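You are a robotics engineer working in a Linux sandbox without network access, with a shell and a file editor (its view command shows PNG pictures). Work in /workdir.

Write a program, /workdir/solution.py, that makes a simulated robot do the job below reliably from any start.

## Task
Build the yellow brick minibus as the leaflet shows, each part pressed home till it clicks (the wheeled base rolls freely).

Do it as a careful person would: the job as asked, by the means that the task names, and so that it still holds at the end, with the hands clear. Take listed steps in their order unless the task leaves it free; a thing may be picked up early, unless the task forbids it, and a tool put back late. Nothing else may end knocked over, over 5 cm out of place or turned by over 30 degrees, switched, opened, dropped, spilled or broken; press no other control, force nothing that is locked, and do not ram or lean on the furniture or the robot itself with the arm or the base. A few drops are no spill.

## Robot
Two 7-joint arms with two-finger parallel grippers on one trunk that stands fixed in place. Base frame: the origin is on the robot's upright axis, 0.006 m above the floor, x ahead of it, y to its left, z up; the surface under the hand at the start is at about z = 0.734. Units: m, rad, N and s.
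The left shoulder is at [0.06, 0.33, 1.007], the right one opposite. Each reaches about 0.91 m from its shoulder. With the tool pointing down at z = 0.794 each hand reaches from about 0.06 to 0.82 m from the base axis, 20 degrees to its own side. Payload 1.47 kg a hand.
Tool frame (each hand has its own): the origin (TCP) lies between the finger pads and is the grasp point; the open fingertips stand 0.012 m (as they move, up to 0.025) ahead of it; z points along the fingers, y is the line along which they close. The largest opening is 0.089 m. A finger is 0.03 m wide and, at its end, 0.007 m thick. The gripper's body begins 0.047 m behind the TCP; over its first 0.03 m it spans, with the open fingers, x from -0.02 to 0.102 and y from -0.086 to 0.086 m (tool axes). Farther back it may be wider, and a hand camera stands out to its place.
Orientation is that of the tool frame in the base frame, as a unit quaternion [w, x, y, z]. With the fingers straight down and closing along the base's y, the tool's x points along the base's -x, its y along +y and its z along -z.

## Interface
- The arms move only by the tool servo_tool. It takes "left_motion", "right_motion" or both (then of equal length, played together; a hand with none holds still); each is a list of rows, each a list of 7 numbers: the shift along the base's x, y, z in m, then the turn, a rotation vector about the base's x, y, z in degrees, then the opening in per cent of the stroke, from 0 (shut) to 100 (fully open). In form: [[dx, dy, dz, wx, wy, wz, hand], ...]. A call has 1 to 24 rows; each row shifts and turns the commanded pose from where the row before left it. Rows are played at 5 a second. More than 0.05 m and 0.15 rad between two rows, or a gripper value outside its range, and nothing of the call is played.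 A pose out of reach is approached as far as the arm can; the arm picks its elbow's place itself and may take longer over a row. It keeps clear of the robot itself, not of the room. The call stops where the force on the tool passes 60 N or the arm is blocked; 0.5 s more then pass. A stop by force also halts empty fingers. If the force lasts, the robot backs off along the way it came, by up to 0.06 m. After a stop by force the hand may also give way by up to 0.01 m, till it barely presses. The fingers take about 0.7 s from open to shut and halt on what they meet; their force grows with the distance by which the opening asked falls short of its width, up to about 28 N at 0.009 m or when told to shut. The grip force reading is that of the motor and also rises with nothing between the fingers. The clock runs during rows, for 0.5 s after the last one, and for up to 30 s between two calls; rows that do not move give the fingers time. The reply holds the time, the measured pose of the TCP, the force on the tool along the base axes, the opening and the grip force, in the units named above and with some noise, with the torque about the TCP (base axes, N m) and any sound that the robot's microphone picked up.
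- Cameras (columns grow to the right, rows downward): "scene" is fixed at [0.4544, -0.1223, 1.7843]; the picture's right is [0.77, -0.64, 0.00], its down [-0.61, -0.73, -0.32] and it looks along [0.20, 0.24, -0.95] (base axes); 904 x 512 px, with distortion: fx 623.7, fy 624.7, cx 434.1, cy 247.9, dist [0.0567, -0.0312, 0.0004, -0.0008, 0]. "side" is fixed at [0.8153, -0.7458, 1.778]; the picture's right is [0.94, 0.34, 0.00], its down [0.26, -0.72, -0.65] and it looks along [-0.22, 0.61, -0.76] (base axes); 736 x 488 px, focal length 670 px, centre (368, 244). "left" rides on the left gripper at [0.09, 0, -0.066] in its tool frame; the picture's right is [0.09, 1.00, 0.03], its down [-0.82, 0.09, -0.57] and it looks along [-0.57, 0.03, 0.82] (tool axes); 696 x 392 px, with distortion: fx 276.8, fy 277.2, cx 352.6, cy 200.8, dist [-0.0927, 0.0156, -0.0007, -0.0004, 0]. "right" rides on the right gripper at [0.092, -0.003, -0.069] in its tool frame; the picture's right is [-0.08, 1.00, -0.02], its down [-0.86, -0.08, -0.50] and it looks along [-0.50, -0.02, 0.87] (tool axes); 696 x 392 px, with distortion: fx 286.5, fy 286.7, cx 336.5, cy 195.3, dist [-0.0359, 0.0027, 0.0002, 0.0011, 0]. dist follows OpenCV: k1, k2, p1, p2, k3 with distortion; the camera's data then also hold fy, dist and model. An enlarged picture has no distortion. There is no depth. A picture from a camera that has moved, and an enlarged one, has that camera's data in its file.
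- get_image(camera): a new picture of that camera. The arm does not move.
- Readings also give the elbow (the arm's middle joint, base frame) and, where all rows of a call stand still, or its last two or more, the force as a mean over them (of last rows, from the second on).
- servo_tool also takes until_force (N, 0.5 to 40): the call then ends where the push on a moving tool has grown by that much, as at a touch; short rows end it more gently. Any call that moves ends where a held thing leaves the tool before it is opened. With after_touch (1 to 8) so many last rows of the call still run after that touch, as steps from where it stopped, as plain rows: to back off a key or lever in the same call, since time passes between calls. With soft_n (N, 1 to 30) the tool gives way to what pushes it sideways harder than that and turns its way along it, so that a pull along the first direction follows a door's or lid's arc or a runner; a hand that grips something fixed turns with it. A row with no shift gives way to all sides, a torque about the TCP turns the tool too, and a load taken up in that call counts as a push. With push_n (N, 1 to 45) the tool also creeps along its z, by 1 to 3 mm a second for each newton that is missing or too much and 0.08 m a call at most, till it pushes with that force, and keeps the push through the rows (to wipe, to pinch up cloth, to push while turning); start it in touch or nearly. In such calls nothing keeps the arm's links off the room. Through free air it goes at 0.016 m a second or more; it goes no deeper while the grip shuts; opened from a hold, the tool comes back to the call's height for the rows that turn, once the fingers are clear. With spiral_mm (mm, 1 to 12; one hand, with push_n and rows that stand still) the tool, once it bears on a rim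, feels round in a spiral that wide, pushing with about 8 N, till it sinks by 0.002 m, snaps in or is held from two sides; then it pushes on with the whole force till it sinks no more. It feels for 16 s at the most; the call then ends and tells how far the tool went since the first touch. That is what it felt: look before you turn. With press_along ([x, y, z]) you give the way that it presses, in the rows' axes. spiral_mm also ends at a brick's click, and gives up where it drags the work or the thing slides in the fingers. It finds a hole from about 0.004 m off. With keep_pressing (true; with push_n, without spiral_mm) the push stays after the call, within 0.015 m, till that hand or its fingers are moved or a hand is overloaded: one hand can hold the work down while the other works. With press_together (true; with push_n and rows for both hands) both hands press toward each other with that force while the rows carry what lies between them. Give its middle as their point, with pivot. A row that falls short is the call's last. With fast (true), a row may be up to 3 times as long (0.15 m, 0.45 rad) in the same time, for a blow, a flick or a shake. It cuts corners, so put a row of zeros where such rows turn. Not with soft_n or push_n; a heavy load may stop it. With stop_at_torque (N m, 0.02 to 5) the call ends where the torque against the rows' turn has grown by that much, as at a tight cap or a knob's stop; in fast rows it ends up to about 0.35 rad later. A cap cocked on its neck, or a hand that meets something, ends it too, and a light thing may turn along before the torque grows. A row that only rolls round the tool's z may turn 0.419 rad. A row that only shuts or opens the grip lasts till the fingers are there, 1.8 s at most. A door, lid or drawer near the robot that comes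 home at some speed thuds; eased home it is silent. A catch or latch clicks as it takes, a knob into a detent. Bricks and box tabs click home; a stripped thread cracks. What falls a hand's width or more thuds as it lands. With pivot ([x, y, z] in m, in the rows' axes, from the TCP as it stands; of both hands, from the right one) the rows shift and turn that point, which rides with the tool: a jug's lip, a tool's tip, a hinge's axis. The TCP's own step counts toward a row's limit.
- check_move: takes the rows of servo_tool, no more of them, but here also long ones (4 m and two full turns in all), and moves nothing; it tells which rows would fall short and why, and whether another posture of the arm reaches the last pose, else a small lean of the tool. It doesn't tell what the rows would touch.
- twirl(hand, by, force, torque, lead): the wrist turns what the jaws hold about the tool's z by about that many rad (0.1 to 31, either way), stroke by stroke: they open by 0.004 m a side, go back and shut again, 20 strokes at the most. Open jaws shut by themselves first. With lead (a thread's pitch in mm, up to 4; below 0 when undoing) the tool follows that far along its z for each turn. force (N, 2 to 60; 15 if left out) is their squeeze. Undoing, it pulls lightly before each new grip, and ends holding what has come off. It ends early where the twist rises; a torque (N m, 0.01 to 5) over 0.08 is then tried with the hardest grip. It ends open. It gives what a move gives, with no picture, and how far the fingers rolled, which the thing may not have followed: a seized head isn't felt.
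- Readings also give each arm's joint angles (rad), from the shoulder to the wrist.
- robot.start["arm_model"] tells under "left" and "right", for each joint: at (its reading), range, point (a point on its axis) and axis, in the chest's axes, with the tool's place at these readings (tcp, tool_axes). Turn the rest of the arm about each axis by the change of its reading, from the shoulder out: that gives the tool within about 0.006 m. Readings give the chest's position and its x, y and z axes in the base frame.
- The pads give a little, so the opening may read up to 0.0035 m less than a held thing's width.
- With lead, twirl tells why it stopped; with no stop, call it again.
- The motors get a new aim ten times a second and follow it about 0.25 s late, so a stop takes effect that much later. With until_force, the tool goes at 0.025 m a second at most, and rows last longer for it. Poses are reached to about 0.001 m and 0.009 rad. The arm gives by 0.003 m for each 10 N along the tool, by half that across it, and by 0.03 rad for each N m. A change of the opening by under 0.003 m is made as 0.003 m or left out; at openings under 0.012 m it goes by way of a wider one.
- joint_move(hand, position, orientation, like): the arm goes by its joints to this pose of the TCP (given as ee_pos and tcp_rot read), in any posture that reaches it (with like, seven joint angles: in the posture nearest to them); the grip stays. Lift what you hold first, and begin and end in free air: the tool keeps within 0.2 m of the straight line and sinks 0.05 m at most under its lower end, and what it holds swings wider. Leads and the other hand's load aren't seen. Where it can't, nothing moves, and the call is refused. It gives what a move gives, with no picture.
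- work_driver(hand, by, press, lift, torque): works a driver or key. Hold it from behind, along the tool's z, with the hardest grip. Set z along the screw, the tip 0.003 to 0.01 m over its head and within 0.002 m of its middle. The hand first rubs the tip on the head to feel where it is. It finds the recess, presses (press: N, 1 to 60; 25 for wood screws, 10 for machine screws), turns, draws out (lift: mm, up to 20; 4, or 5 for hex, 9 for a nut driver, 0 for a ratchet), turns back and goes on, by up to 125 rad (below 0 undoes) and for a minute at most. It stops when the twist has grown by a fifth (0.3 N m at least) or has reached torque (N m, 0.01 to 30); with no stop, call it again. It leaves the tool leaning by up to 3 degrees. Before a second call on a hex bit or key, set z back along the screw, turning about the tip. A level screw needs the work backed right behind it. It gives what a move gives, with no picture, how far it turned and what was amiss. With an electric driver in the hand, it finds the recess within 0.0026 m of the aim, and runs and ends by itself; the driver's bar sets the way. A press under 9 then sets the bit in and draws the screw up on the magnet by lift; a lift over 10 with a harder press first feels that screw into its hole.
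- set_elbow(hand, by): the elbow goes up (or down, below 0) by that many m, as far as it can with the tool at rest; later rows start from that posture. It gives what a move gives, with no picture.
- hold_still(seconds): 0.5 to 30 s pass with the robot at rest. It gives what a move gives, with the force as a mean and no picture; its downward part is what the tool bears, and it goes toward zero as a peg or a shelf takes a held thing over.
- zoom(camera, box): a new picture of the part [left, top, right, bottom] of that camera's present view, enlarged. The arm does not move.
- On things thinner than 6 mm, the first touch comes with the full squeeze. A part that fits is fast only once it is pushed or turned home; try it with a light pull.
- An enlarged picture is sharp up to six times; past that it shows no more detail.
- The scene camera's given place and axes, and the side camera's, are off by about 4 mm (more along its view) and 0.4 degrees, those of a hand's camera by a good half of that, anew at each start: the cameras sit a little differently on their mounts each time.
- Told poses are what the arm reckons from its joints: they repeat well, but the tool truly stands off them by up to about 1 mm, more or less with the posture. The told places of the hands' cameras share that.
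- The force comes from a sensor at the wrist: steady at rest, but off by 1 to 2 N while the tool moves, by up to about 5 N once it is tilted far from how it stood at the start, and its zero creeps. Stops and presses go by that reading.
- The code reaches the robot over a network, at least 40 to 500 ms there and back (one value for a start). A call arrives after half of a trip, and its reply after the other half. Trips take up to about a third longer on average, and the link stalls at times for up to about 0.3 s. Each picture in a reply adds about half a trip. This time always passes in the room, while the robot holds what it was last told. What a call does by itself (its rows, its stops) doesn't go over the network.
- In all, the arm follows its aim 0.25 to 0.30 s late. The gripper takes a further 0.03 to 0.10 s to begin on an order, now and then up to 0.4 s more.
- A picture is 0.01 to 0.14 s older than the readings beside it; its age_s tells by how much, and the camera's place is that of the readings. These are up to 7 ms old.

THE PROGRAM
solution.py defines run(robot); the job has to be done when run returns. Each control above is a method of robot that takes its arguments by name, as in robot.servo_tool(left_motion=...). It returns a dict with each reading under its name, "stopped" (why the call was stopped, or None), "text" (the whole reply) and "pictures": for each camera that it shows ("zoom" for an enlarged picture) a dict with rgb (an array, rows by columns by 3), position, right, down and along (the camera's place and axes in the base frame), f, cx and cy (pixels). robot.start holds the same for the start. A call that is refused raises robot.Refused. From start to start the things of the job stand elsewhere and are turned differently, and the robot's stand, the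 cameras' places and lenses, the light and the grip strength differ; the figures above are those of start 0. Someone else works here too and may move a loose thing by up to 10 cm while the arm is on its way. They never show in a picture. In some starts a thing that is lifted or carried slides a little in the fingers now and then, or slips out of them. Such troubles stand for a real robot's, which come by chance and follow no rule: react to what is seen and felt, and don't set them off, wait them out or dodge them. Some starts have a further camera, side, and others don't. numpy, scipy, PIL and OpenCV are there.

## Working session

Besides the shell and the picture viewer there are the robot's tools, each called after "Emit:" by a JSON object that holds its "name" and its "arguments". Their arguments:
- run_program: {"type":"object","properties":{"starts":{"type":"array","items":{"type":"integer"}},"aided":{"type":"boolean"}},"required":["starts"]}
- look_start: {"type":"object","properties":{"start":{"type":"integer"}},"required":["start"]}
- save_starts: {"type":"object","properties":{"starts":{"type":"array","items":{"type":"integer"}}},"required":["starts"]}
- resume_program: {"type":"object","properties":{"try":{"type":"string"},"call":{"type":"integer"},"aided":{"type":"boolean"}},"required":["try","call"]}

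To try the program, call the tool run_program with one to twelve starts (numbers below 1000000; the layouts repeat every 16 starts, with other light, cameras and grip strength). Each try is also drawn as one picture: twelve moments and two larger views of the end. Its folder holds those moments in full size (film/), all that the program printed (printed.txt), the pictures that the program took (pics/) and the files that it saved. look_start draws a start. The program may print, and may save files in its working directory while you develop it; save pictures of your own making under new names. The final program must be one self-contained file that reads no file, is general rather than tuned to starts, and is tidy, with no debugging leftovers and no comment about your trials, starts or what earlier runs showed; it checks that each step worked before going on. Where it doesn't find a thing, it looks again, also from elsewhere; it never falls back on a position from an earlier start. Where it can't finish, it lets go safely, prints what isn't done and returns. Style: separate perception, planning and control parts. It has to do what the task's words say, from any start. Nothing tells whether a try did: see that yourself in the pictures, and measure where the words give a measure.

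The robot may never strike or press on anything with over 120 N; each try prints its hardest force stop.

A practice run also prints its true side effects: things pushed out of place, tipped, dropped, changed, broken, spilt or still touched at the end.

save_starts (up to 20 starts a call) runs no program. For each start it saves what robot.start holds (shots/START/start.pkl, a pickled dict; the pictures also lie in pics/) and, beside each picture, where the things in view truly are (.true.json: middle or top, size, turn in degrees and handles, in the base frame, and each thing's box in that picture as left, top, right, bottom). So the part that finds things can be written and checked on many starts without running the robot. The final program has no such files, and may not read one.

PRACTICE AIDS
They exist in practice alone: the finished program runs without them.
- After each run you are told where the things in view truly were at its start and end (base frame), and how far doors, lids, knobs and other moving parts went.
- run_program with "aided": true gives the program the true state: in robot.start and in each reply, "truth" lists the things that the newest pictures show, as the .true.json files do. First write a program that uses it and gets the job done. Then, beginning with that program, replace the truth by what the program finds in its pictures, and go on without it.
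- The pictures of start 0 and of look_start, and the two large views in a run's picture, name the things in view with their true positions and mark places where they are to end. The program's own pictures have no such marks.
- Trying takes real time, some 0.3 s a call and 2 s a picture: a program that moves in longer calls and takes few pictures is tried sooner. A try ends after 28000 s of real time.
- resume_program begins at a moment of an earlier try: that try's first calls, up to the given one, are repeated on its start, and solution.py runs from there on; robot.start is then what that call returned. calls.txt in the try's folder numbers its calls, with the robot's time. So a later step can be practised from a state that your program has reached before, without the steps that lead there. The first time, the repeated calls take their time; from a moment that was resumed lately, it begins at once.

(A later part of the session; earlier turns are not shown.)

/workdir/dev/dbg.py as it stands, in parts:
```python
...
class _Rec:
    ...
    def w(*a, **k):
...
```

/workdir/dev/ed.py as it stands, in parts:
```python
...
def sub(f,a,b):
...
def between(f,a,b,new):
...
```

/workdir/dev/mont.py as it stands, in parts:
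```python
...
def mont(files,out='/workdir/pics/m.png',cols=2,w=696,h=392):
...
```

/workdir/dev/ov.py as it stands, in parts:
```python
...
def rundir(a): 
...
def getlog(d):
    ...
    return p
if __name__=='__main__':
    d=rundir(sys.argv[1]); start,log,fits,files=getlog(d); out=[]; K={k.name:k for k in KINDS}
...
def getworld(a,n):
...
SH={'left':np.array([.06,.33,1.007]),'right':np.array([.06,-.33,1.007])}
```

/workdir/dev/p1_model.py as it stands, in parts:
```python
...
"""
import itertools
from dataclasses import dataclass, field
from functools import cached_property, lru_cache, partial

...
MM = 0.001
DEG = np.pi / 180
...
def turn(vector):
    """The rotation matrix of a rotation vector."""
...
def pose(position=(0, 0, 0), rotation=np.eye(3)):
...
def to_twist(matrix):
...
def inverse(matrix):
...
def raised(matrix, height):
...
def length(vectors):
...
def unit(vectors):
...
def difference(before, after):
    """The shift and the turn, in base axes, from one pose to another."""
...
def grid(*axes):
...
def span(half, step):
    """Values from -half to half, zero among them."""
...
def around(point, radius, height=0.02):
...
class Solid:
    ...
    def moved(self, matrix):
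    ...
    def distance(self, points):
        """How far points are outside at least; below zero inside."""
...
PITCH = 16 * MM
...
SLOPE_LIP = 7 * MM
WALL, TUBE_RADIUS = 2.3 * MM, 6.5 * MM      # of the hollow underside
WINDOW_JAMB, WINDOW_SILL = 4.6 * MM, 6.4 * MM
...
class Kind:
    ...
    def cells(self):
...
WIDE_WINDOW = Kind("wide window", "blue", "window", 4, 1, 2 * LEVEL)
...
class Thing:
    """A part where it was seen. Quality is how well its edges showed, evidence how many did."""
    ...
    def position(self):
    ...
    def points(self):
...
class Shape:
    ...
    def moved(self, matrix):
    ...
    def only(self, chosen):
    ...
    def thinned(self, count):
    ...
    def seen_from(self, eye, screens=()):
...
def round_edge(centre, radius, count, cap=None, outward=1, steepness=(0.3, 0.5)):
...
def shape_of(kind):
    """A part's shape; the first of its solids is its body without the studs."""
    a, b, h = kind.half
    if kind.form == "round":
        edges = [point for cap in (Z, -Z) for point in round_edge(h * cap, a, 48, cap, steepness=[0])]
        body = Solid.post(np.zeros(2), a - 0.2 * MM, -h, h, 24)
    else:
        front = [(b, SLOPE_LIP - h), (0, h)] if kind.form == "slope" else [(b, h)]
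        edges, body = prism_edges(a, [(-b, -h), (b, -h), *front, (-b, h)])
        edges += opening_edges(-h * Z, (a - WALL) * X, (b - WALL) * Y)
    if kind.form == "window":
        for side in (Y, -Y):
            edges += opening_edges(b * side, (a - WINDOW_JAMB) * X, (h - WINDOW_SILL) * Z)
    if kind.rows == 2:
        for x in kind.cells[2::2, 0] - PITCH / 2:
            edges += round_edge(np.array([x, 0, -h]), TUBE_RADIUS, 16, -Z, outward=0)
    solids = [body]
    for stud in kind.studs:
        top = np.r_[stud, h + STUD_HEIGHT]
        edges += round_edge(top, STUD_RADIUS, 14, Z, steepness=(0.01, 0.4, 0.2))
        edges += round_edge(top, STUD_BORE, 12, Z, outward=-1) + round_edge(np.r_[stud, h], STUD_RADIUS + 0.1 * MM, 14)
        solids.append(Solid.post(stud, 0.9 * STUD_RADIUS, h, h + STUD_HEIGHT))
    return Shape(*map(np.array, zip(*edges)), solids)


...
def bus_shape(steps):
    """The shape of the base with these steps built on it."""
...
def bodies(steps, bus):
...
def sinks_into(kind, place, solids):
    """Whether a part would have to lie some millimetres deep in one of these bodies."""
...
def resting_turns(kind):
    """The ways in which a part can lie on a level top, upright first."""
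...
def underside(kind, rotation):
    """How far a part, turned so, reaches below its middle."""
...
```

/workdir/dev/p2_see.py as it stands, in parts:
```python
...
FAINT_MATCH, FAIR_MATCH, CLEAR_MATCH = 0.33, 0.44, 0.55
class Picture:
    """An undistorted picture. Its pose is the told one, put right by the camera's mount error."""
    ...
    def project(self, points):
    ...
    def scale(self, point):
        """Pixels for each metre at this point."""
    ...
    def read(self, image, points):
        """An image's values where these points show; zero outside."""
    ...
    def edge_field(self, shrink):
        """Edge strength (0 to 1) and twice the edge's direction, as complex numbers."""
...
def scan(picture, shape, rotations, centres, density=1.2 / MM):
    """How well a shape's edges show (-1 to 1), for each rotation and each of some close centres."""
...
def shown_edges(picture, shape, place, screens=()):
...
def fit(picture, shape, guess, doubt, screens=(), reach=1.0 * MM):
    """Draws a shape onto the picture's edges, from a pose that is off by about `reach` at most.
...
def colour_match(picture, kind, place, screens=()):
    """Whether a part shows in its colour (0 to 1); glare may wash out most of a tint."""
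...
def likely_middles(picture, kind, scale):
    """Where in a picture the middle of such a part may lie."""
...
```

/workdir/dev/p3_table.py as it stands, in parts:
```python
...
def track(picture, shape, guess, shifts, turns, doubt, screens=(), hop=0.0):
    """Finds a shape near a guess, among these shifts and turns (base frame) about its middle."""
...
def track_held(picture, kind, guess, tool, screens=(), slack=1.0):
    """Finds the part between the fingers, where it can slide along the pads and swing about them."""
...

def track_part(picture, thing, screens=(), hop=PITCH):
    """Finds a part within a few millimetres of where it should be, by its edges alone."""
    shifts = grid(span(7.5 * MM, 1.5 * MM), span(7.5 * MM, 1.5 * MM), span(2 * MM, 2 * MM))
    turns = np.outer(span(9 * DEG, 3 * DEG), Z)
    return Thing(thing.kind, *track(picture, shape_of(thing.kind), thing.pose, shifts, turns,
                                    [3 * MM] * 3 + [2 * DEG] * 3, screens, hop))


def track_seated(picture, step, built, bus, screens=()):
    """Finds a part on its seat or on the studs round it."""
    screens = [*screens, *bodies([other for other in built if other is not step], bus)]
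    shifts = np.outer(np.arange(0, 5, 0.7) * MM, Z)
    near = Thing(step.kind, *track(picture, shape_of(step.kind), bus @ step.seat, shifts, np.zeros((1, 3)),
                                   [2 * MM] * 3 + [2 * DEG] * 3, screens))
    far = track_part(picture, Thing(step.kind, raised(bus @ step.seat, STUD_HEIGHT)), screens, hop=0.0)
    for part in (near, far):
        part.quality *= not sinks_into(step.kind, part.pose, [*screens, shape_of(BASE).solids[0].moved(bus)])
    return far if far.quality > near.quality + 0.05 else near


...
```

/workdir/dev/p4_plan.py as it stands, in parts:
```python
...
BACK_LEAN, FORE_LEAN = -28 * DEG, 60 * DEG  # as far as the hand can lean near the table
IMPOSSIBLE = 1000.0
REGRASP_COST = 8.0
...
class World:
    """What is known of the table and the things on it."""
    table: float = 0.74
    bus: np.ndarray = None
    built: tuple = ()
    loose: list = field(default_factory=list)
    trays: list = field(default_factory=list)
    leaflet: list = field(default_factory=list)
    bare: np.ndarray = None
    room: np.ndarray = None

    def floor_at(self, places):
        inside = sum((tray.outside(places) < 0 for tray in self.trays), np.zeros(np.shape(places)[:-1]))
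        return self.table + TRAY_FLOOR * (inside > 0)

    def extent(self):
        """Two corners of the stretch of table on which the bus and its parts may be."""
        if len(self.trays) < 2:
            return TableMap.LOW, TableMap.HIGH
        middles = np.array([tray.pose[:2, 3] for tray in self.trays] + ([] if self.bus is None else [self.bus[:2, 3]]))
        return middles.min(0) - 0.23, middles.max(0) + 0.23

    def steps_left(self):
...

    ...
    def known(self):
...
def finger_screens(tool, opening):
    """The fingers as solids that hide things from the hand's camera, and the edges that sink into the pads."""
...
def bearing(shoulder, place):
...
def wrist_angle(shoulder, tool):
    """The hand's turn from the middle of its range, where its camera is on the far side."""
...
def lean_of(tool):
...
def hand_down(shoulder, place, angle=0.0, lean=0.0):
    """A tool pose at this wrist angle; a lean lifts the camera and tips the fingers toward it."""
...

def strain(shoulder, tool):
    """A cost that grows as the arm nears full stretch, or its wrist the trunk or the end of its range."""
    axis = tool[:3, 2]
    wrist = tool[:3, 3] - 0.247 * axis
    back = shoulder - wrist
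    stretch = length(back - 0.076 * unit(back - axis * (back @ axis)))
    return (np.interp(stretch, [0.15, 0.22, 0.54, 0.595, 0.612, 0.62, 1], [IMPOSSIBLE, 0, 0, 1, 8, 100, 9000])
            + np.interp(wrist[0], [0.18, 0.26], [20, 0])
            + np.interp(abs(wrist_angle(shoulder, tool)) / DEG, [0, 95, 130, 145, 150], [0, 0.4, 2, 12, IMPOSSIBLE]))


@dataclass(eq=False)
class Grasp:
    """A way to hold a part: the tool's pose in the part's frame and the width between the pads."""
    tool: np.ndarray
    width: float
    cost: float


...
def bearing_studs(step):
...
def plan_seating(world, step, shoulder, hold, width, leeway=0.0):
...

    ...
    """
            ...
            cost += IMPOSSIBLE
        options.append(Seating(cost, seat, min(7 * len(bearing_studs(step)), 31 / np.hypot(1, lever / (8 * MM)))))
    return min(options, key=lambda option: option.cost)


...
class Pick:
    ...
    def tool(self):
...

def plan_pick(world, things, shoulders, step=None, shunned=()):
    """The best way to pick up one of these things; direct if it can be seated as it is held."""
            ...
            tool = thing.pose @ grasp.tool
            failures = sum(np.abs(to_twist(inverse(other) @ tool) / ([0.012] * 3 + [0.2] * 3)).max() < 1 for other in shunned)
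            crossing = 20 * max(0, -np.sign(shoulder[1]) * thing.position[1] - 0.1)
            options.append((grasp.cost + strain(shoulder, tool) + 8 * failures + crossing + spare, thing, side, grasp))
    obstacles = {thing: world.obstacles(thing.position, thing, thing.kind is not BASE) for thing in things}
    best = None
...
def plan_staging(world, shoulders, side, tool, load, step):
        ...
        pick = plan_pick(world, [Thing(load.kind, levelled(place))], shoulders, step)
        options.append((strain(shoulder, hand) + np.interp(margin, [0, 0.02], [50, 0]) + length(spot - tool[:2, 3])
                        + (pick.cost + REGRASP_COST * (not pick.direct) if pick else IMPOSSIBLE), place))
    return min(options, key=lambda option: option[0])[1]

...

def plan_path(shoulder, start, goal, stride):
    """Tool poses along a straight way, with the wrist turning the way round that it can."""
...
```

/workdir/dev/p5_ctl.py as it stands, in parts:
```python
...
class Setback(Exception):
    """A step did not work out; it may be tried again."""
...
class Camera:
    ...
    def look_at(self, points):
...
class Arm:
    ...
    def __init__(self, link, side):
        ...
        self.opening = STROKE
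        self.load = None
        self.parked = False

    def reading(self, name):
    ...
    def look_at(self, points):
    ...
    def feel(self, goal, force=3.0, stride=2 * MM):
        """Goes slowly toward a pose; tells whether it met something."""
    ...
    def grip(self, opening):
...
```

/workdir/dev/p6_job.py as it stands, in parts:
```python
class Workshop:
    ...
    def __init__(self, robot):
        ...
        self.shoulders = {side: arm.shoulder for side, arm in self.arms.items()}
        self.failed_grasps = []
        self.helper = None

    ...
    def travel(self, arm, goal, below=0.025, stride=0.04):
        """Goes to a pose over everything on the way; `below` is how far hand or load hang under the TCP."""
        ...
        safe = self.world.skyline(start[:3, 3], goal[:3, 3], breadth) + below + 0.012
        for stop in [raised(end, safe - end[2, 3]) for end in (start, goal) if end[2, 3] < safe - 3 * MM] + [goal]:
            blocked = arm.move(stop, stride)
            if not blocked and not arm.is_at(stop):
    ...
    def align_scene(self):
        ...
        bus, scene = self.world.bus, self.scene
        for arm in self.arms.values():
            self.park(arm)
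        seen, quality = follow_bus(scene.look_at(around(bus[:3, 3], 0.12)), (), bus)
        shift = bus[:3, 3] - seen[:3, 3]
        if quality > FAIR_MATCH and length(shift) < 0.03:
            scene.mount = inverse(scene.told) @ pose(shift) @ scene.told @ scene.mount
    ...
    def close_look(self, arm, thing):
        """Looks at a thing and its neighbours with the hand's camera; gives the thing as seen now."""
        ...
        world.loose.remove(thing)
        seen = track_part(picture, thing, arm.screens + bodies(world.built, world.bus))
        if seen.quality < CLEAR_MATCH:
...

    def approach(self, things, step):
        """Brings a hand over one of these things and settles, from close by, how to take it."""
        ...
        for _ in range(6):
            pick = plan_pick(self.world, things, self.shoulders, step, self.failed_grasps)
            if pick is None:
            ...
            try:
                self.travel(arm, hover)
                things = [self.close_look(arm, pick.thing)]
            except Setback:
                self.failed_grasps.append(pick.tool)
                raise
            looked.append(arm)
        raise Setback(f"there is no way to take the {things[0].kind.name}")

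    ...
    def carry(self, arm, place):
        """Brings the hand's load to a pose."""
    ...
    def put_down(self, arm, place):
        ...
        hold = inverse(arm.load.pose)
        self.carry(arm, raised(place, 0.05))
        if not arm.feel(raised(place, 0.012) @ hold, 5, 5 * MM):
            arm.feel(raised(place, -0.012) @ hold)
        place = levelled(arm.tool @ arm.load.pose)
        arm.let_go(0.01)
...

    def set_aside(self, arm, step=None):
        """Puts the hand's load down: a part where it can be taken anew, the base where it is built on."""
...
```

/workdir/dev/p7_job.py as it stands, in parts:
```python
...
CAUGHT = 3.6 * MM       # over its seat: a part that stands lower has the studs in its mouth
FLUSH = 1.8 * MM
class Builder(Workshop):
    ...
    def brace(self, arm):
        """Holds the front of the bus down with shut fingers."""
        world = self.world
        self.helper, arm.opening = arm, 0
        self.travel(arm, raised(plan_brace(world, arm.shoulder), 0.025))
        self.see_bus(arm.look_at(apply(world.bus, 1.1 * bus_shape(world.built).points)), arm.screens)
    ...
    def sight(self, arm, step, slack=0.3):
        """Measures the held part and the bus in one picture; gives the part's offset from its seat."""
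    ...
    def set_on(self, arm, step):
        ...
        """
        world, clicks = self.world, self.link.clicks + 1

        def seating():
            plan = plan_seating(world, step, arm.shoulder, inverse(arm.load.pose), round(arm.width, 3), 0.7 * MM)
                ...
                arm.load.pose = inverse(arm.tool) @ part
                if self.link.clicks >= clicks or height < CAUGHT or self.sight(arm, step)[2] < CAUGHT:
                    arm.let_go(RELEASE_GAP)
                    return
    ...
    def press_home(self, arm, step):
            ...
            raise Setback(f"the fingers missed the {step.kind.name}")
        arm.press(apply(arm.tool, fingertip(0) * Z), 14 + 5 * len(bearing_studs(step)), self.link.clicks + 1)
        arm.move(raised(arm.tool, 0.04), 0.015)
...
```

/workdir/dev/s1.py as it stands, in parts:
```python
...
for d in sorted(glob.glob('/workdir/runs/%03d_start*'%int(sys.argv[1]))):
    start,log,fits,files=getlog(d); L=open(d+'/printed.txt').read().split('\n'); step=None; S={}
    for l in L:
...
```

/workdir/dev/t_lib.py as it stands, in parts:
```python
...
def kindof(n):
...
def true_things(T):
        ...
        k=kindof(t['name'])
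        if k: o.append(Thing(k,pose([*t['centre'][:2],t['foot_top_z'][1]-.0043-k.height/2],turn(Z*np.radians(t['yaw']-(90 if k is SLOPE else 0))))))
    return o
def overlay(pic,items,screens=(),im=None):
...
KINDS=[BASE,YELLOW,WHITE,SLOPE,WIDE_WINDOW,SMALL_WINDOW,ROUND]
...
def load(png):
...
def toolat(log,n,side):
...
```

```bash
cd /workdir/dev; cat ed.py; python3 - <<'E'
from ed import *
# pins under the narrow parts
sub('p1','''WALL, TUBE_RADIUS = 2.3 * MM, 6.5 * MM      # of the hollow underside''','''WALL = 2.3 * MM                             # of the hollow underside
TUBE_RADII = {1: 3.2 * MM, 2: 6.5 * MM}     # by the number of rows''')
sub('p1','''    if kind.rows == 2:
        for x in kind.cells[2::2, 0] - PITCH / 2:
            edges += round_edge(np.array([x, 0, -h]), TUBE_RADIUS, 16, -Z, outward=0)
''','''    for x in kind.cells[kind.rows::kind.rows, 0] - PITCH / 2:
        edges += round_edge(np.array([x, 0, -h]), TUBE_RADII[kind.rows], 8 * kind.rows, -Z, outward=0)
''')
# release rule
sub('p4','''IMPOSSIBLE = 1000.0''','''STUD_FORCE = 7.0                            # for each stud, a good deal more than a click takes
IMPOSSIBLE = 1000.0''')
sub('p4','min(7 * len(bearing_studs(step)), 31','min(STUD_FORCE * len(bearing_studs(step)), 31')
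sub('p7','''                if self.link.clicks >= clicks or height < CAUGHT or self.sight(arm, step)[2] < CAUGHT:
''','''                deep_enough = FLUSH if force > 0.8 * STUD_FORCE * len(bearing_studs(step)) else CAUGHT
                if self.link.clicks >= clicks or min(height, self.sight(arm, step)[2]) < deep_enough:
''')
sub('p7','''        world = self.world
        arm.grip(0)
        if tips_bus''','''        world, clicks = self.world, self.link.clicks + 1
        arm.grip(0)
        if tips_bus''')
sub('p7','14 + 5 * len(bearing_studs(step)), self.link.clicks + 1)','14 + 5 * len(bearing_studs(step)), clicks)')
# strain
between('p4','def strain(shoulder, tool):','@dataclass(eq=False)\nclass Grasp','''def strain(shoulder, tool):
    """A cost that grows as the arm nears full stretch, the trunk or the other arm.

    It also grows as the wrist nears the end of its range, or would flip because the hand lines up with the forearm.
    """
    axis = tool[:3, 2]
    wrist = tool[:3, 3] - 0.247 * axis
    back = shoulder - wrist
    stretch = length(back - 0.076 * unit(back - axis * (back @ axis)))
    way = complex(*axis[:2]) * np.exp(-1j * bearing(shoulder, wrist))
    bend = np.interp(stretch, [0.2, 0.5, 0.62], [10, 38, 58]) * DEG - np.arctan2(way.real, -axis[2])
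    return (np.interp(stretch, [0.15, 0.22, 0.54, 0.595, 0.612, 0.62, 1], [IMPOSSIBLE, 0, 0, 1, 8, 100, 9000])
            + np.interp(wrist[0], [0.18, 0.26], [20, 0]) + np.interp(-np.sign(shoulder[1]) * wrist[1], [0.1, 0.2, 0.4], [0, 2, 40])
            + np.interp(abs(wrist_angle(shoulder, tool)) / DEG, [0, 95, 130, 145, 150], [0, 0.4, 2, 12, IMPOSSIBLE])
            + np.interp(np.hypot(max(0, bend), 0.3 * way.imag), [0, 0.1, 0.24], [30, 4, 0]))


''')
E
grep -n "class Grasp" -B3 p4_plan.py | head
```

```text
def _f(f): return f if '/' in f else __import__('glob').glob(f'/workdir/dev/{f}*.py')[0]
def sub(f,a,b):
    f=_f(f); s=open(f).read(); assert s.count(a)==1,(f,a,s.count(a)); open(f,'w').write(s.replace(a,b))
def between(f,a,b,new):
    f=_f(f); s=open(f).read(); assert s.count(a)==1,(f,a,s.count(a)); i=s.index(a); j=s.index(b,i+1) if b else len(s); open(f,'w').write(s[:i]+new+s[j:])
167-
168-
169-@dataclass(eq=False)
170:class Grasp:
```

```bash
cd /workdir/dev; python3 - <<'E'
from ed import *
sub('p4','''    room: np.ndarray = None

''','''    room: np.ndarray = None
    mishaps: list = field(default_factory=list)

    def dislike(self, tool):
        """A cost for a tool pose near which something went wrong before."""
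        return 8 * sum(np.abs(difference(other, tool) / ([0.012] * 3 + [0.2] * 3)).max() < 1 for other in self.mishaps)

''')
sub('p4','def plan_pick(world, things, shoulders, step=None, shunned=()):','def plan_pick(world, things, shoulders, step=None):')
sub('p4','''            failures = sum(np.abs(to_twist(inverse(other) @ tool) / ([0.012] * 3 + [0.2] * 3)).max() < 1 for other in shunned)
            crossing = 20 * max(0, -np.sign(shoulder[1]) * thing.position[1] - 0.1)
            options.append((grasp.cost + strain(shoulder, tool) + 8 * failures + crossing + spare, thing, side, grasp))
''','''            options.append((grasp.cost + strain(shoulder, tool) + world.dislike(tool) + spare, thing, side, grasp))
''')
sub('p4','''        options.append((strain(shoulder, hand) + np.interp(margin, [0, 0.02], [50, 0]) + length(spot - tool[:2, 3])
                        + (pick.cost + REGRASP_COST * (not pick.direct) if pick else IMPOSSIBLE), place))
''','''        cost = strain(shoulder, hand) + world.dislike(hand) + np.interp(margin, [0, 0.02], [50, 0]) + length(spot - tool[:2, 3])
        options.append((cost + (pick.cost + REGRASP_COST * (not pick.direct) if pick else IMPOSSIBLE), place))
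''')
sub('p6','''        self.failed_grasps = []
''','')
sub('p6','step, self.failed_grasps)','step)')
s=open('p6_job.py').read().replace('self.failed_grasps','self.world.mishaps'); open('p6_job.py','w').write(s)
sub('p6','''        for stop in [raised(end, safe - end[2, 3]) for end in (start, goal) if end[2, 3] < safe - 3 * MM] + [goal]:
''','''        for stop in plan_climb(arm.shoulder, start, safe) + plan_climb(arm.shoulder, goal, safe)[::-1] + [goal]:
''')
sub('p4','''def plan_path(shoulder''','''def plan_climb(shoulder, tool, height):
    """The stops on the way up to a height; a hand that leans far then straightens, so that it can turn."""
    top = raised(tool, max(0.0, height - tool[2, 3]))
    stops = [top] if height - tool[2, 3] > 3 * MM else []
    return stops + [hand_down(shoulder, top[:3, 3], wrist_angle(shoulder, tool))] if lean_of(tool) > 45 * DEG else stops


def plan_path(shoulder''')
sub('p6','''        self.carry(arm, raised(place, 0.05))
        if not arm.feel(raised(place, 0.012) @ hold, 5, 5 * MM):
            arm.feel(raised(place, -0.012) @ hold)
        place''','''        with self.trying(place @ hold):
            self.carry(arm, raised(place, 0.05))
            touched = arm.feel(raised(place, 0.012) @ hold, 5, 5 * MM) or arm.feel(raised(place, -0.012) @ hold)
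            if not touched and arm.tool[2, 3] > (place @ hold)[2, 3]:
                raise Setback(f"the {arm.side} arm does not reach down to the table")
        place''')
sub('p6','''            try:
                self.travel(arm, hover)
                things = [self.close_look(arm, pick.thing)]
            except Setback:
                self.world.mishaps.append(pick.tool)
                raise
''','''            with self.trying(pick.tool):
                self.travel(arm, hover)
                things = [self.close_look(arm, pick.thing)]
''')
sub('p6','''    def approach(self''','''    @contextmanager
    def trying(self, tool):
        """Notes a tool pose if it leads to a setback, so that the next plan is another one."""
        try:
            yield
        except Setback:
            self.world.mishaps.append(tool)
            raise

    def approach(self''')
sub('p1','import itertools\n','import itertools\nfrom contextlib import contextmanager\n')
# clinging part
sub('p5','''        self.load = None
        self.parked = False
''','''        self.load = self.last_load = None
        self.parked = False
''')
sub('p5','''        self.load = None
        self.grip(min''','''        self.load, self.last_load = None, self.load
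        self.grip(min''')
sub('p6','''    def set_aside(self''','''    def reclaim(self, arm):
        """Shuts the fingers again on their last load if it clings to one of them."""
        part, arm.last_load = arm.last_load, None
        picture = arm.look_at(around(arm.tool[:3, 3], 0.05))
        place, quality = track_clinging(picture, part, arm.tool, arm.width, arm.screens)
        if quality > CLEAR_MATCH:
            arm.grip(0)
            arm.load = part

    def set_aside(self''')
sub('p3','''def track_part(picture''','''def clings(picture, part, tool, opening, screens):
    """Whether a part that was held (tool frame) hangs on one of the opened fingers."""
    shift = (opening / 2 - np.abs(part.points[:, 1]).max()) * Y
    return any(track_held(picture, part.kind, tool @ pose(way * shift) @ part.pose, tool, screens)[1] > CLEAR_MATCH
               for way in (1, -1))


def track_part(picture''')
sub('p6','''        picture = arm.look_at(around(arm.tool[:3, 3], 0.05))
        place, quality = track_clinging(picture, part, arm.tool, arm.width, arm.screens)
        if quality > CLEAR_MATCH:
            arm.grip(0)
            arm.load = part
''','''        if clings(arm.look_at(around(arm.tool[:3, 3], 0.05)), part, arm.tool, arm.width, arm.screens):
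            arm.load = part
            arm.grip(0)
''')
sub('p7','''        for arm in self.arms.values():
            if arm.load:
                self.set_aside''','''        for arm in self.arms.values():
            if arm.last_load and not arm.load and arm.width > PITCH:
                self.reclaim(arm)
            if arm.load:
                self.set_aside''')
# flips
sub('p3','''def track_seated(picture''','''def track_either_way(picture, thing, screens):
    """Finds a part near where it should be; from afar, its studs may have been taken for its underside."""
    parts = [track_part(picture, Thing(thing.kind, thing.pose @ pose(rotation=turn(np.pi * axis))), screens)
             for axis in (0 * X, X, Y, Z)[:4 if thing.kind.symmetry == 1 else 2]]
    return max(parts, key=lambda part: part.quality + 0.03 * (part is parts[0]))


def track_seated(picture''')
sub('p6','seen = track_part(picture, thing, arm','seen = track_either_way(picture, thing, arm')
E
cat > s3.py <<'E'
from ov import *
start,log,fits,files=getlog(rundir('27:60')); w=getworld('27:60',345)
st=pickle.load(open(rundir('27:60')+'/log.pkl','rb'))[3][345]
t=[t for t in w.loose if t.kind is WIDE_WINDOW][0]
p=Picture(load(files[348]),st['arms']['right'][0]); T,wd=toolat(log,348,'right')
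print(track_part(p,t,finger_screens(T,wd)).quality, (r:=track_either_way(p,t,finger_screens(T,wd))).quality, t.pose[:3,2], r.pose[:3,2])
T0,_=toolat(log,423,'right'); part=Thing(WIDE_WINDOW,inverse(T0)@[x for m,P,it in fits if m==417 for x in it][0][1])
for n in (434,435,419,380):
    p=Picture(load(files[n]),st['arms']['right'][0]); T,wd=toolat(log,n,'right'); print(n,clings(p,part,T,wd,finger_screens(T,wd)))
E
python3 s3.py
```

```text
0.5925108729501257 0.6547243771137007 [-0.518  0.855  0.   ] [ 0.518 -0.855 -0.001]
434 True
435 True
419 False
380 False
```

```bash
cd /workdir/dev; cat > farmset.py <<'E'
from ov import *
import re
def cases():
    out=[]; K={k.name:k for k in KINDS}
    for d in sorted(glob.glob('/workdir/runs/026_start*')):
        s=d.split('start')[-1]; start,log,fits,files=getlog(d); states=pickle.load(open(d+'/log.pkl','rb'))[3]
        for l in open(d+'/printed.txt'):
            m=re.match(r'\s*(\d+)\s+\d+ DROPPED (.*) \[(.*)\]',l)
            if not m: continue
            n=int(m[1]); kind=K[m[2]]; p=np.array(m[3].split(),float); st=states[n]; w=getworld('26:'+s,n)
            scene=Picture(load(files[n]),st['scene']); h=min([k for k in files if k>n]); side=log[h-1][1].get('camera')
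            hand=Picture(load(files[h]),st['arms'][side][0]) if side in SH else None
            tr=[t for t in log[n-1][2]['truth']+(log[h-1][2]['truth'] if hand else []) if kindof(t['name']) is kind and all(length(np.array(t['centre'])-o.position)>.012 for o in w.loose+[Thing(x.kind,w.bus@x.seat) for x in w.built] if o.kind is kind)]
            tr.sort(key=lambda t:length(np.array(t['centre'])-p))
            out.append(dict(id=f'{s}:{n}',kind=kind,p=p,world=w,scene=scene,hand=hand,screens=finger_screens(*toolat(log,h,side)) if hand else [],truth=tr))
    return out
if __name__=='__main__':
    C=cases(); pickle.dump(None,open('/tmp/x','wb')); ims=[]
    for c in C:
        if not c['truth']: print(c['id'],'none'); continue
        t=c['truth'][0]; w=c['world']; foot,top=np.array(t['foot_top_z'])-w.floor_at(np.array(t['centre'][:2]))
        flat=abs(foot)<.0045 and min(abs(top-foot-np.ptp(shape_of(c['kind']).points@r[2])) for r in resting_turns(c['kind']))<.002
        print(c['id'],c['kind'].name,t['centre'],round(foot*1000),round(top*1000),'flat' if flat else 'ASKEW')
        if not flat:
            u=c['scene'].project(np.array(t['centre'])); im=cv2.getRectSubPix(c['scene'].rgb.astype('uint8'),(200,200),tuple(map(float,u))); cv2.putText(im,c['id'],(3,14),0,.5,(0,255,255),1); ims.append(im)
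    mont(ims,cols=8,w=200,h=200)
E
python3 farmset.py
```

```text
21:74 white brick [0.431, 0.058, 0.797] 36 59 ASKEW
21:88 small window [0.348, 0.115, 0.757] 0 15 flat
21:104 orange round brick [0.562, -0.266, 0.769] -2 33 ASKEW
21:118 yellow brick [0.608, -0.235, 0.769] 0 31 flat
21:134 yellow brick [0.546, 0.362, 0.765] 0 23 flat
21:148 yellow slope [0.631, 0.477, 0.769] 0 31 flat
34:255 small window [0.598, 0.047, 0.754] 0 16 flat
34:270 small window [0.441, 0.065, 0.817] 55 87 ASKEW
34:287 orange round brick [0.698, -0.189, 0.766] -4 35 ASKEW
34:303 white brick [0.493, 0.447, 0.766] 0 32 flat
34:317 yellow brick [0.507, 0.349, 0.77] -2 42 ASKEW
34:331 yellow brick [0.515, 0.465, 0.766] 0 32 flat
34:345 wide window [0.424, 0.326, 0.754] 0 16 flat
39:238 small window [0.448, 0.041, 0.807] 55 70 ASKEW
39:253 yellow brick [0.503, -0.092, 0.755] -1 23 flat
39:268 orange round brick [0.497, -0.136, 0.763] -6 37 ASKEW
39:284 white brick [0.625, 0.35, 0.775] -1 54 ASKEW
39:298 wide window [0.606, 0.307, 0.755] -1 15 flat
39:312 yellow brick [0.562, 0.294, 0.763] -1 31 flat
46:170 small window [0.463, 0.016, 0.815] 55 98 ASKEW
46:187 wide window [0.445, 0.057, 0.815] 51 101 ASKEW
46:204 white brick [0.596, -0.271, 0.761] 0 35 ASKEW
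46:221 orange round brick [0.599, 0.464, 0.754] 0 23 flat
46:235 none
46:253 yellow brick [0.61, -0.144, 0.778] 23 46 ASKEW
46:267 wide window [0.574, -0.168, 0.763] 0 41 flat
49:123 orange round brick [0.462, -0.01, 0.786] 31 62 ASKEW
49:137 small window [0.5, 0.027, 0.747] -1 15 flat
49:154 wide window [0.459, 0.347, 0.747] -1 15 flat
49:169 white brick [0.492, 0.523, 0.755] -1 31 flat
49:183 wide window [0.45, 0.414, 0.747] -1 15 flat
49:197 small window [0.569, 0.381, 0.788] 23 65 ASKEW
49:211 yellow brick [0.49, 0.37, 0.755] -1 31 flat
52:70 wide window [0.474, -0.018, 0.8] 36 78 ASKEW
52:84 small window [0.491, -0.008, 0.8] 36 78 ASKEW
52:99 yellow brick [0.575, -0.232, 0.754] 0 23 flat
52:115 yellow slope [0.652, 0.3, 0.753] -13 25 ASKEW
52:132 white brick [0.655, -0.255, 0.758] 0 23 flat
52:147 yellow brick [0.656, -0.255, 0.782] 23 46 ASKEW
52:163 wide window [0.466, 0.408, 0.774] 0 63 flat
```

View /workdir/pics/m.png

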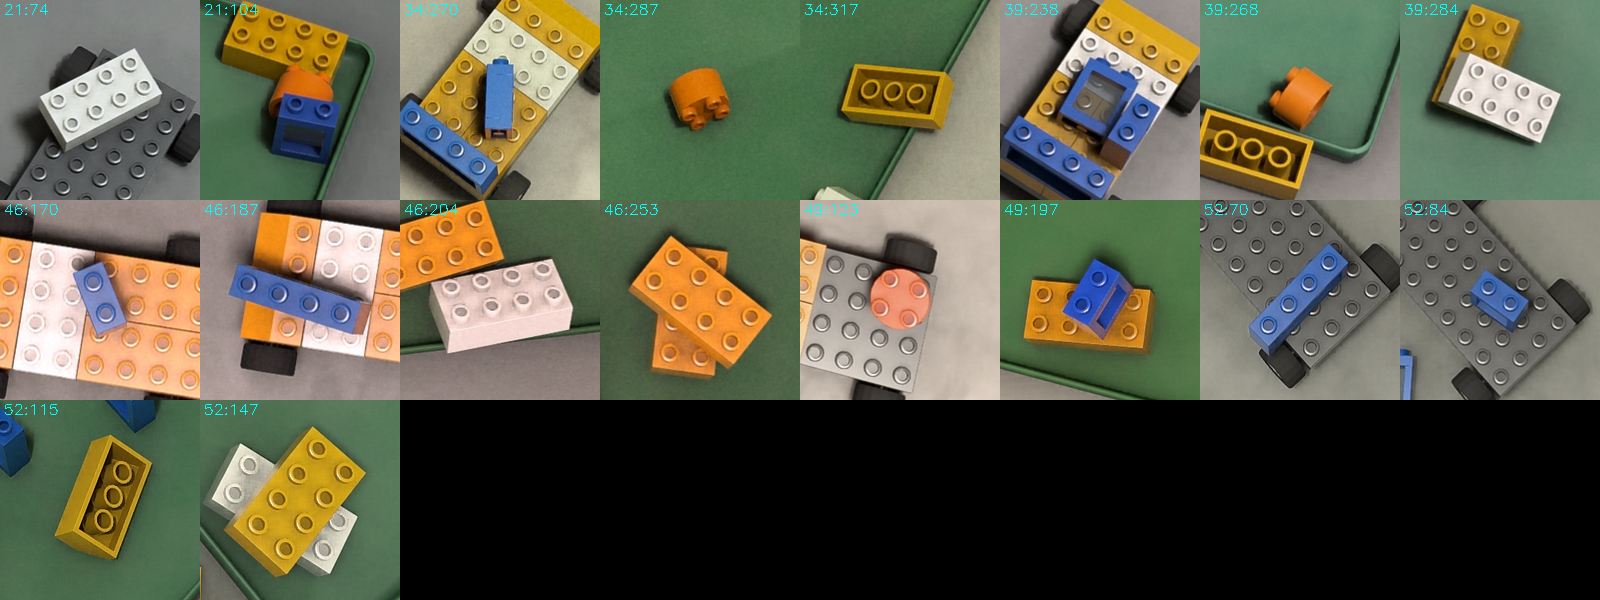

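```bash
cd /workdir/dev; cat > ask.py <<'E'
from farmset import *
@lru_cache(None)
def all_turns(kind, step=13*DEG):
    count = int(4*np.pi/step**2); k = np.arange(count)
    spins = [0] if kind.form == 'round' else np.arange(0, 2*np.pi/kind.symmetry, step)
    ang = np.array([(i*2.39996, np.arccos(1-(2*i+1)/count), s) for i in k for s in spins])
    return Rotation.from_euler('ZYZ', ang).as_matrix()
def evenness(picture, kind, place, screens):
    edges = shown_edges(picture, shape_of(kind), place, screens)
    qs=[]
    for k in range(3):
        order=np.argsort(edges.points[:,k],kind='stable')
        for half in np.array_split(order,2): qs.append(scan(picture, edges.only(half), place[None,:3,:3], place[None,:3,3], 2.5/MM)[0,0])
    return min(qs)
def askew(picture, kind, low, high, floor_at, solids, screens, dens=0.35, N=30, dbg=None):
    places = grid(*[np.arange(a, b, 4*MM) for a, b in zip(low, high)], np.arange(0.015, 0.15, 0.022))
    centres = places + np.outer(floor_at(places[:, :2]), Z)
    keep = picture.read(likely_middles(picture, kind, picture.scale(centres.mean(0))), centres)
    centres, h = centres[keep], places[keep, 2]
    gap = np.min([h] + [s.distance(centres) for s in solids], 0)
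    centres = centres[(gap > 2*MM) & (gap < 24*MM)]
    shape = shape_of(kind); outline = shape.only(shape.steepness == 0).thinned(100)
    R = all_turns(kind); hints = []
    patches = np.unique(centres // (24*MM), axis=0, return_inverse=True)[1].ravel()
    t=time.time()
    for patch in np.unique(patches):
        close = centres[patches == patch]
        sc = scan(picture, outline, R, close, dens/MM)
        best = sc.max(1)
        for r in np.argsort(-best)[:8]: hints.append((pose(close[sc[r].argmax()], R[r]), best[r]))
    hints.sort(key=lambda h: -h[1]); out=[]; t1=time.time()-t
    for rank,(place, s) in enumerate(hints[:N]):
        shifts = grid(span(4.5*MM,1.5*MM), span(4.5*MM,1.5*MM), span(.05,.05)*length(place[:3,3]-picture.eye)) @ np.array([picture.pose[:3,0],picture.pose[:3,1],unit(place[:3,3]-picture.eye)])
        turns = grid(span(10*DEG,5*DEG),span(10*DEG,5*DEG),span(45*DEG,9*DEG) if kind.form=='round' else span(10*DEG,5*DEG)) @ place[:3,:3].T
        P,q = track(picture, shape, place, shifts, turns, [15*MM]*3+[6*DEG]*3, screens)
        q *= colour_match(picture, kind, P, screens) * (not sinks_into(kind, P, solids))
        out.append((q,rank,P))
    out.sort(key=lambda o:-o[0]); return out,len(centres),t1
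if __name__=='__main__':
  ims=[]
  for c in cases():
    if not c['truth'] or len(sys.argv)>3 and c['id'] not in sys.argv[3:]: continue
    w=c['world']; pic=c[sys.argv[1]]; 
    if pic is None: continue
    solids=[shape_of(t.kind).solids[0].moved(t.pose) for t in w.known()]+bodies(w.built,w.bus)
    t=time.time(); out,n,t1=askew(pic,c['kind'],c['p'][:2]-.12,c['p'][:2]+.12,w.floor_at,solids,c['screens'] if sys.argv[1]=='hand' else [],float(sys.argv[2]))
    if not out: print(c['id'],'nothing'); continue
    q,rank,P=out[0]; err=min([(P[:3,3]-t['centre'])*1000 for t in c['truth']],key=length)
    good=[o[1] for o in out if o[0]>q-.03]
    print(c['id'],c['kind'].name[:8],f'q {q:.2f} ev {evenness(pic,c["kind"],P,[]):.2f} rank',min(good),len(good),err.round(),n,f'{t1:.1f} {time.time()-t:.1f}s','OK' if length(err)<7 and q>.55 else 'BAD',flush=True)
    if not(length(err)<7 and q>.55):
        u=pic.project(np.array(c['truth'][0]['centre'])); im=cv2.getRectSubPix(overlay(pic,[(shape_of(c['kind']),P,'')]),(260,260),tuple(map(float,u))); cv2.putText(im,c['id'],(3,14),0,.5,(0,255,255),1); ims.append(im)
  if ims: mont(ims,cols=6,w=260,h=260)
E
OMP_NUM_THREADS=1 python3 ask.py scene 0.35
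```

```text
Traceback (most recent call last):
  File "/workdir/dev/ask.py", line 45, in <module>
    solids=[shape_of(t.kind).solids[0].moved(t.pose) for t in w.known()]+bodies(w.built,w.bus)
            ~~~~~~~~^^^^^^^^
  File "/workdir/dev/p1_model.py", line 327, in shape_of
    edges += round_edge(np.array([x, 0, -h]), TUBE_RADII[kind.rows], 8 * kind.rows, -Z, outward=0)
                                              ~~~~~~~~~~^^^^^^^^^^^
KeyError: 4
```

```bash
cd /workdir/dev; python3 - <<'E'
from ed import *
sub('p1','''TUBE_RADII = {1: 3.2 * MM, 2: 6.5 * MM}     # by the number of rows''','''TUBE_RADIUS = 3.25 * MM                     # for each row of studs''')
sub('p1','TUBE_RADII[kind.rows]','TUBE_RADIUS * kind.rows')
E
OMP_NUM_THREADS=1 python3 ask.py scene 0.35
```

```text
21:74 white br q 0.72 ev 0.63 rank 1 2 [ 0. -1. -3.] 420 3.7 5.2s OK
21:88 small wi q 0.03 ev 0.04 rank 7 8 [-14.  -1. -45.] 41 0.3 1.1s BAD
21:104 orange r q 0.39 ev 0.26 rank 5 3 [ 10. -34. -51.] 90 0.1 1.3s BAD
21:118 yellow b q 0.82 ev 0.78 rank 12 2 [-1. -4. -5.] 703 3.2 4.5s OK
21:134 yellow b q 0.69 ev 0.58 rank 17 1 [-7. -2. 51.] 302 1.4 2.9s BAD
21:148 yellow s q 0.80 ev 0.70 rank 12 2 [ -73. -115.  -47.] 726 7.3 8.9s BAD
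34:255 small wi q 0.63 ev 0.63 rank 2 1 [-155.   63.  106.] 215 2.0 3.2s BAD
34:270 small wi q 0.68 ev 0.64 rank 1 1 [-9. 48. 65.] 464 3.2 4.4s BAD
34:287 orange r q 0.44 ev 0.30 rank 1 4 [-19.  23.  60.] 48 0.0 1.5s BAD
34:303 white br q 0.67 ev 0.61 rank 6 2 [ 10.  10. -48.] 839 6.3 7.6s BAD
34:317 yellow b q 0.85 ev 0.83 rank 0 5 [  5.   1. -16.] 169 0.8 2.2s BAD
34:331 yellow b q 0.77 ev 0.67 rank 0 2 [  4.   5. -12.] 184 1.3 2.5s BAD
34:345 wide win q 0.84 ev 0.44 rank 0 2 [ 4. -1.  5.] 178 0.9 2.4s OK
39:238 small wi q 0.64 ev 0.43 rank 17 2 [ 15.  20. -71.] 838 4.5 5.7s BAD
39:253 yellow b q 0.88 ev 0.86 rank 3 8 [ 1. -4. -5.] 737 4.9 6.3s OK
39:268 orange r q 0.48 ev 0.11 rank 8 4 [ 6. 11. -1.] 58 0.0 1.3s BAD
39:284 white br q 0.76 ev 0.69 rank 10 3 [ 2. -1. -6.] 279 3.1 4.7s OK
39:298 wide win q 0.82 ev 0.72 rank 1 4 [ 1.  1. -3.] 130 0.8 2.2s OK
39:312 yellow b q 0.87 ev 0.24 rank 10 1 [ 6. -4. -2.] 121 0.8 1.8s BAD
46:170 small wi q 0.12 ev 0.77 rank 10 1 [ 2.  1. -5.] 5 0.2 0.6s BAD
46:187 wide win q 0.73 ev 0.58 rank 8 1 [-1. -2. 18.] 136 0.9 2.5s BAD
46:204 white br q 0.60 ev 0.32 rank 16 7 [-43.  59. -68.] 456 3.1 4.6s BAD
46:221 orange r q 0.73 ev 0.51 rank 9 3 [ 2. -0. -1.] 78 0.0 1.3s OK
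46:253 yellow b q 0.75 ev 0.70 rank 0 2 [-0. -1. -4.] 303 2.2 3.4s OK
46:267 wide win q 0.74 ev 0.60 rank 4 6 [-2. -1. -3.] 269 1.3 2.6s OK
49:123 orange r q 0.76 ev 0.71 rank 1 8 [1. 1. 8.] 649 0.3 1.3s BAD
49:137 small wi q 0.73 ev 0.57 rank 11 6 [-0.  1. -2.] 121 0.8 1.9s OK
49:154 wide win q 0.78 ev 0.69 rank 0 6 [  1.   9. -21.] 242 1.7 2.9s BAD
49:169 white br q 0.71 ev 0.61 rank 19 2 [-2.  8.  3.] 478 3.9 5.4s BAD
49:183 wide win q 0.91 ev 0.52 rank 0 1 [-1.  5.  6.] 504 2.7 4.0s BAD
49:197 small wi q 0.66 ev 0.46 rank 27 1 [-111.  -39.  -15.] 284 1.6 2.7s BAD
49:211 yellow b q 0.74 ev 0.64 rank 24 1 [  1.  12. -26.] 301 2.0 3.5s BAD
52:70 wide win q 0.56 ev 0.41 rank 13 2 [-4.  2.  2.] 174 0.9 2.2s OK
52:84 small wi q 0.42 ev 0.34 rank 29 1 [-3. 11. 14.] 141 1.0 1.9s BAD
52:99 yellow b q 0.80 ev 0.77 rank 0 4 [-0.  0. -7.] 328 2.4 4.1s BAD
52:115 yellow s q 0.85 ev 0.82 rank 1 4 [ 4.  3. -8.] 436 6.9 8.2s BAD
52:132 white br q 0.73 ev 0.68 rank 2 3 [-1.  0. -8.] 325 2.5 3.8s BAD
52:147 yellow b q 0.79 ev 0.76 rank 0 2 [-0.  1. -7.] 441 2.8 4.4s BAD
52:163 wide win q 0.78 ev 0.74 rank 3 4 [ 3.  2. -6.] 139 0.8 1.9s OK
```

```bash
cd /workdir/dev; python3 - <<'E'
from ed import *
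between('./ask.py','def askew(',"if __name__",'''def askew(picture, kind, low, high, floor_at, known, screens, dens=0.35, N=80, dbg=None):
    solids=[s for sh in known for s in sh.solids if len(s.offsets)!=10]
    places = grid(*[np.arange(a, b, 3*MM) for a, b in zip(low, high)], np.arange(0.015, 0.15, 0.022))
    centres = places + np.outer(floor_at(places[:, :2]), Z)
    keep = picture.read(likely_middles(picture, kind, picture.scale(centres.mean(0))), centres)
    centres, h = centres[keep], places[keep, 2]
    gap = np.min([h] + [s.distance(centres) for s in solids], 0)
    under = np.min([h-24*MM] + [s.distance(centres-24*MM*Z)-8*MM for s in solids], 0)
    centres = centres[(gap > 2*MM) & (under < 0)]
    shape = shape_of(kind); outline = shape.only(shape.steepness == 0); sample=outline.thinned(100)
    import copy
    rest = copy.copy(picture); rest._fields={}
    px = np.vstack([picture.project(sh.only(sh.steepness == 0).seen_from(picture.eye).points) for sh in known])
    def field(shrink):
        if shrink not in rest._fields:
            f = picture.edge_field(shrink).copy(); m = np.zeros(f.shape, np.uint8)
            u = np.rint((px + .5) * shrink - .5).astype(int); u = u[((u >= 0) & (u < f.shape[::-1])).all(1)]
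            m[u[:, 1], u[:, 0]] = 1
            f *= 1 - np.clip(2.0*cv2.GaussianBlur(m.astype(np.float32), (0, 0), 0.8), 0, .85); rest._fields[shrink] = f
        return rest._fields[shrink]
    rest.edge_field = field
    R = all_turns(kind); hints = []
    patches = np.unique(centres // (24*MM), axis=0, return_inverse=True)[1].ravel()
    t=time.time()
    for patch in np.unique(patches):
        close = centres[patches == patch]
        sc = scan(rest, sample, R, close, dens/MM)
        best = sc.max(1)
        for r in np.argsort(-best)[:20]: hints.append((pose(close[sc[r].argmax()], R[r]), best[r]))
    hints.sort(key=lambda h: -h[1]); out=[]; t1=time.time()-t
    doubt=[25*MM]*3+[10*DEG]*3
    mid=sorted([(*fit(picture, outline, place, doubt, screens, 2.5*MM)[:2],rank) for rank,(place, s) in enumerate(hints[:N])],key=lambda m:-m[1])
    for place,s,rank in mid[:8]:
      for flip in (0*X, X):
        shifts = grid(span(3*MM,1.5*MM), span(3*MM,1.5*MM), span(.06,.02)*length(place[:3,3]-picture.eye)) @ np.array([picture.pose[:3,0],picture.pose[:3,1],unit(place[:3,3]-picture.eye)])
        turns = grid(span(5*DEG,5*DEG),span(5*DEG,5*DEG),span(45*DEG,9*DEG) if kind.form=='round' else span(4*DEG,4*DEG)) @ place[:3,:3].T
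        P,q = track(picture, shape, place@pose(rotation=turn(np.pi*flip)), shifts, turns, doubt, screens)
        q *= colour_match(picture, kind, P, screens) * (not sinks_into(kind, P, solids))
        out.append((q,rank,P))
    out.sort(key=lambda o:-o[0]); return out,len(centres),t1
''')
sub('./ask.py',"solids=[shape_of(t.kind).solids[0].moved(t.pose) for t in w.known()]+bodies(w.built,w.bus)","solids=[shape_of(t.kind).moved(t.pose) for t in w.loose]+[bus_shape(w.built).moved(w.bus)]")
s=open('ask.py').read().replace('length(err)<7','length(err)<12'); open('ask.py','w').write(s)
E
(OMP_NUM_THREADS=1 python3 ask.py scene 0.35 > /tmp/a.txt &  OMP_NUM_THREADS=1 python3 ask.py hand 0.35 > /tmp/b.txt; wait); cat /tmp/a.txt;  grep -c OK /tmp/b.txt; grep -v OK /tmp/b.txt
```

```text
21:74 white br q 0.71 ev 0.64 rank 37 2 [ 0. -1. -3.] 708 3.6 4.8s OK
21:88 small wi q 0.06 ev 0.34 rank 4 2 [  1.  -4. -15.] 75 0.3 1.1s BAD
21:104 orange r q 0.33 ev -0.01 rank 53 1 [ 20. -40. -64.] 134 0.1 0.8s BAD
21:118 yellow b q 0.82 ev 0.78 rank 4 4 [-0. -6. -9.] 862 2.5 3.5s OK
21:134 yellow b q 0.71 ev 0.66 rank 17 1 [ 10.  -3. -40.] 318 1.5 2.7s BAD
21:148 yellow s q 0.86 ev 0.82 rank 6 1 [ -79. -116.  -24.] 806 6.7 7.7s BAD
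34:255 small wi q 0.50 ev 0.43 rank 75 1 [-155.   64.  119.] 325 1.6 2.5s BAD
34:270 small wi q 0.49 ev 0.34 rank 48 2 [-1.  2. 18.] 795 3.3 4.1s BAD
34:287 orange r q 0.43 ev 0.30 rank 8 4 [-23.  26.  70.] 91 0.0 0.8s BAD
34:303 white br q 0.74 ev 0.22 rank 12 1 [ 1.  2. -9.] 1110 4.8 5.9s OK
34:317 yellow b q 0.85 ev 0.81 rank 3 4 [ 4. -0. -9.] 305 1.0 2.3s OK
34:331 yellow b q 0.78 ev 0.53 rank 19 2 [  4.   4. -14.] 318 1.3 2.3s BAD
34:345 wide win q 0.84 ev 0.79 rank 0 10 [ 4. -1. -2.] 317 1.1 2.2s OK
39:238 small wi q 0.64 ev 0.53 rank 62 2 [  5. -28. -73.] 1420 5.1 6.0s BAD
39:253 yellow b q 0.88 ev 0.86 rank 2 8 [ 2. -5. -6.] 1405 5.5 6.6s OK
39:268 orange r q 0.49 ev 0.36 rank 2 3 [ 1. 15. 25.] 100 0.0 0.9s BAD
39:284 white br q 0.77 ev 0.69 rank 3 2 [ 2. -1. -5.] 372 2.3 3.5s OK
39:298 wide win q 0.81 ev 0.65 rank 0 12 [ 4.  0. -8.] 231 0.8 1.9s OK
39:312 yellow b q 0.84 ev 0.01 rank 0 1 [ 4. -4.  2.] 220 0.9 1.7s OK
46:170 small wi q 0.05 ev 0.29 rank 15 3 [7. 3. 3.] 12 0.2 0.9s BAD
46:187 wide win q 0.70 ev 0.53 rank 45 3 [-1. -4.  9.] 327 1.4 2.5s OK
46:204 white br q 0.00 ev 0.61 rank 0 16 [-2. -1. -4.] 643 3.0 4.1s BAD
46:221 orange r q 0.73 ev 0.51 rank 1 7 [ 2. -0. -1.] 125 0.0 0.8s OK
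46:253 yellow b q 0.76 ev 0.71 rank 0 6 [-0. -0. -3.] 478 2.2 3.3s OK
46:267 wide win q 0.74 ev 0.60 rank 24 3 [-2. -1. -3.] 341 1.3 2.5s OK
49:123 orange r q 0.76 ev 0.71 rank 3 8 [ 1. -0. -1.] 1525 0.4 1.1s OK
49:137 small wi q 0.75 ev 0.62 rank 8 6 [-0.  1. -4.] 105 0.5 1.4s OK
49:154 wide win q 0.91 ev 0.51 rank 28 2 [-0.  5.  6.] 435 2.1 3.2s OK
49:169 white br q 0.77 ev 0.23 rank 1 1 [  0.  18. -12.] 804 3.6 4.6s BAD
49:183 wide win q 0.91 ev 0.52 rank 0 1 [-1.  5.  6.] 875 3.2 4.3s OK
49:197 small wi q 0.65 ev 0.56 rank 65 1 [ 3.  0. -3.] 494 1.7 2.6s OK
49:211 yellow b q 0.75 ev 0.56 rank 1 5 [  0.  12. -15.] 542 2.3 3.4s BAD
52:70 wide win q 0.00 ev 0.26 rank 0 16 [  5.   4. -11.] 426 1.6 2.6s BAD
52:84 small wi q 0.37 ev 0.24 rank 39 2 [-102.   37.  -31.] 336 1.4 2.2s BAD
52:99 yellow b q 0.80 ev 0.76 rank 0 6 [-0.  0. -7.] 562 2.5 3.7s OK
52:115 yellow s q 0.85 ev 0.82 rank 1 5 [ 4.  3. -8.] 595 6.4 7.6s OK
52:132 white br q 0.75 ev 0.66 rank 7 2 [  1.  -1. -13.] 553 2.6 3.8s BAD
52:147 yellow b q 0.82 ev 0.74 rank 0 5 [  2.  -0. -15.] 691 3.1 4.3s BAD
52:163 wide win q 0.78 ev 0.74 rank 5 4 [ 3.  1. -3.] 244 0.9 1.9s OK
27
21:104 orange r q 0.00 ev 0.16 rank 6 16 [-7. -5. 15.] 139 0.1 0.9s BAD
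21:134 yellow b q 0.51 ev 0.31 rank 32 1 [ 6.  5. 53.] 352 1.6 2.7s BAD
34:255 small wi q 0.45 ev 0.28 rank 37 1 [-172.   91.   17.] 492 3.1 4.1s BAD
34:287 orange r q 0.43 ev 0.35 rank 5 2 [-1. -1.  7.] 80 0.0 0.8s BAD
34:303 white br q 0.60 ev 0.30 rank 38 6 [ 73.  95. -27.] 1084 5.1 6.2s BAD
39:238 small wi q 0.55 ev 0.42 rank 3 3 [-101.   24.  -81.] 1456 5.9 6.7s BAD
39:268 orange r q 0.36 ev 0.44 rank 1 3 [ 12.  50. -22.] 209 0.1 0.7s BAD
46:187 wide win q 0.42 ev 0.32 rank 24 1 [-6.  6.  2.] 873 3.3 4.1s BAD
46:204 white br q 0.46 ev 0.24 rank 4 3 [10. -1. 27.] 1548 6.2 7.5s BAD
49:169 white br q 0.60 ev 0.31 rank 0 7 [ 83.  69. -11.] 1477 6.6 7.8s BAD
49:197 small wi q 0.53 ev 0.48 rank 32 1 [-88.  28.  -1.] 859 2.9 3.8s BAD
52:84 small wi q 0.25 ev 0.17 rank 19 1 [-75.  33. -21.] 960 3.4 4.1s BAD
```

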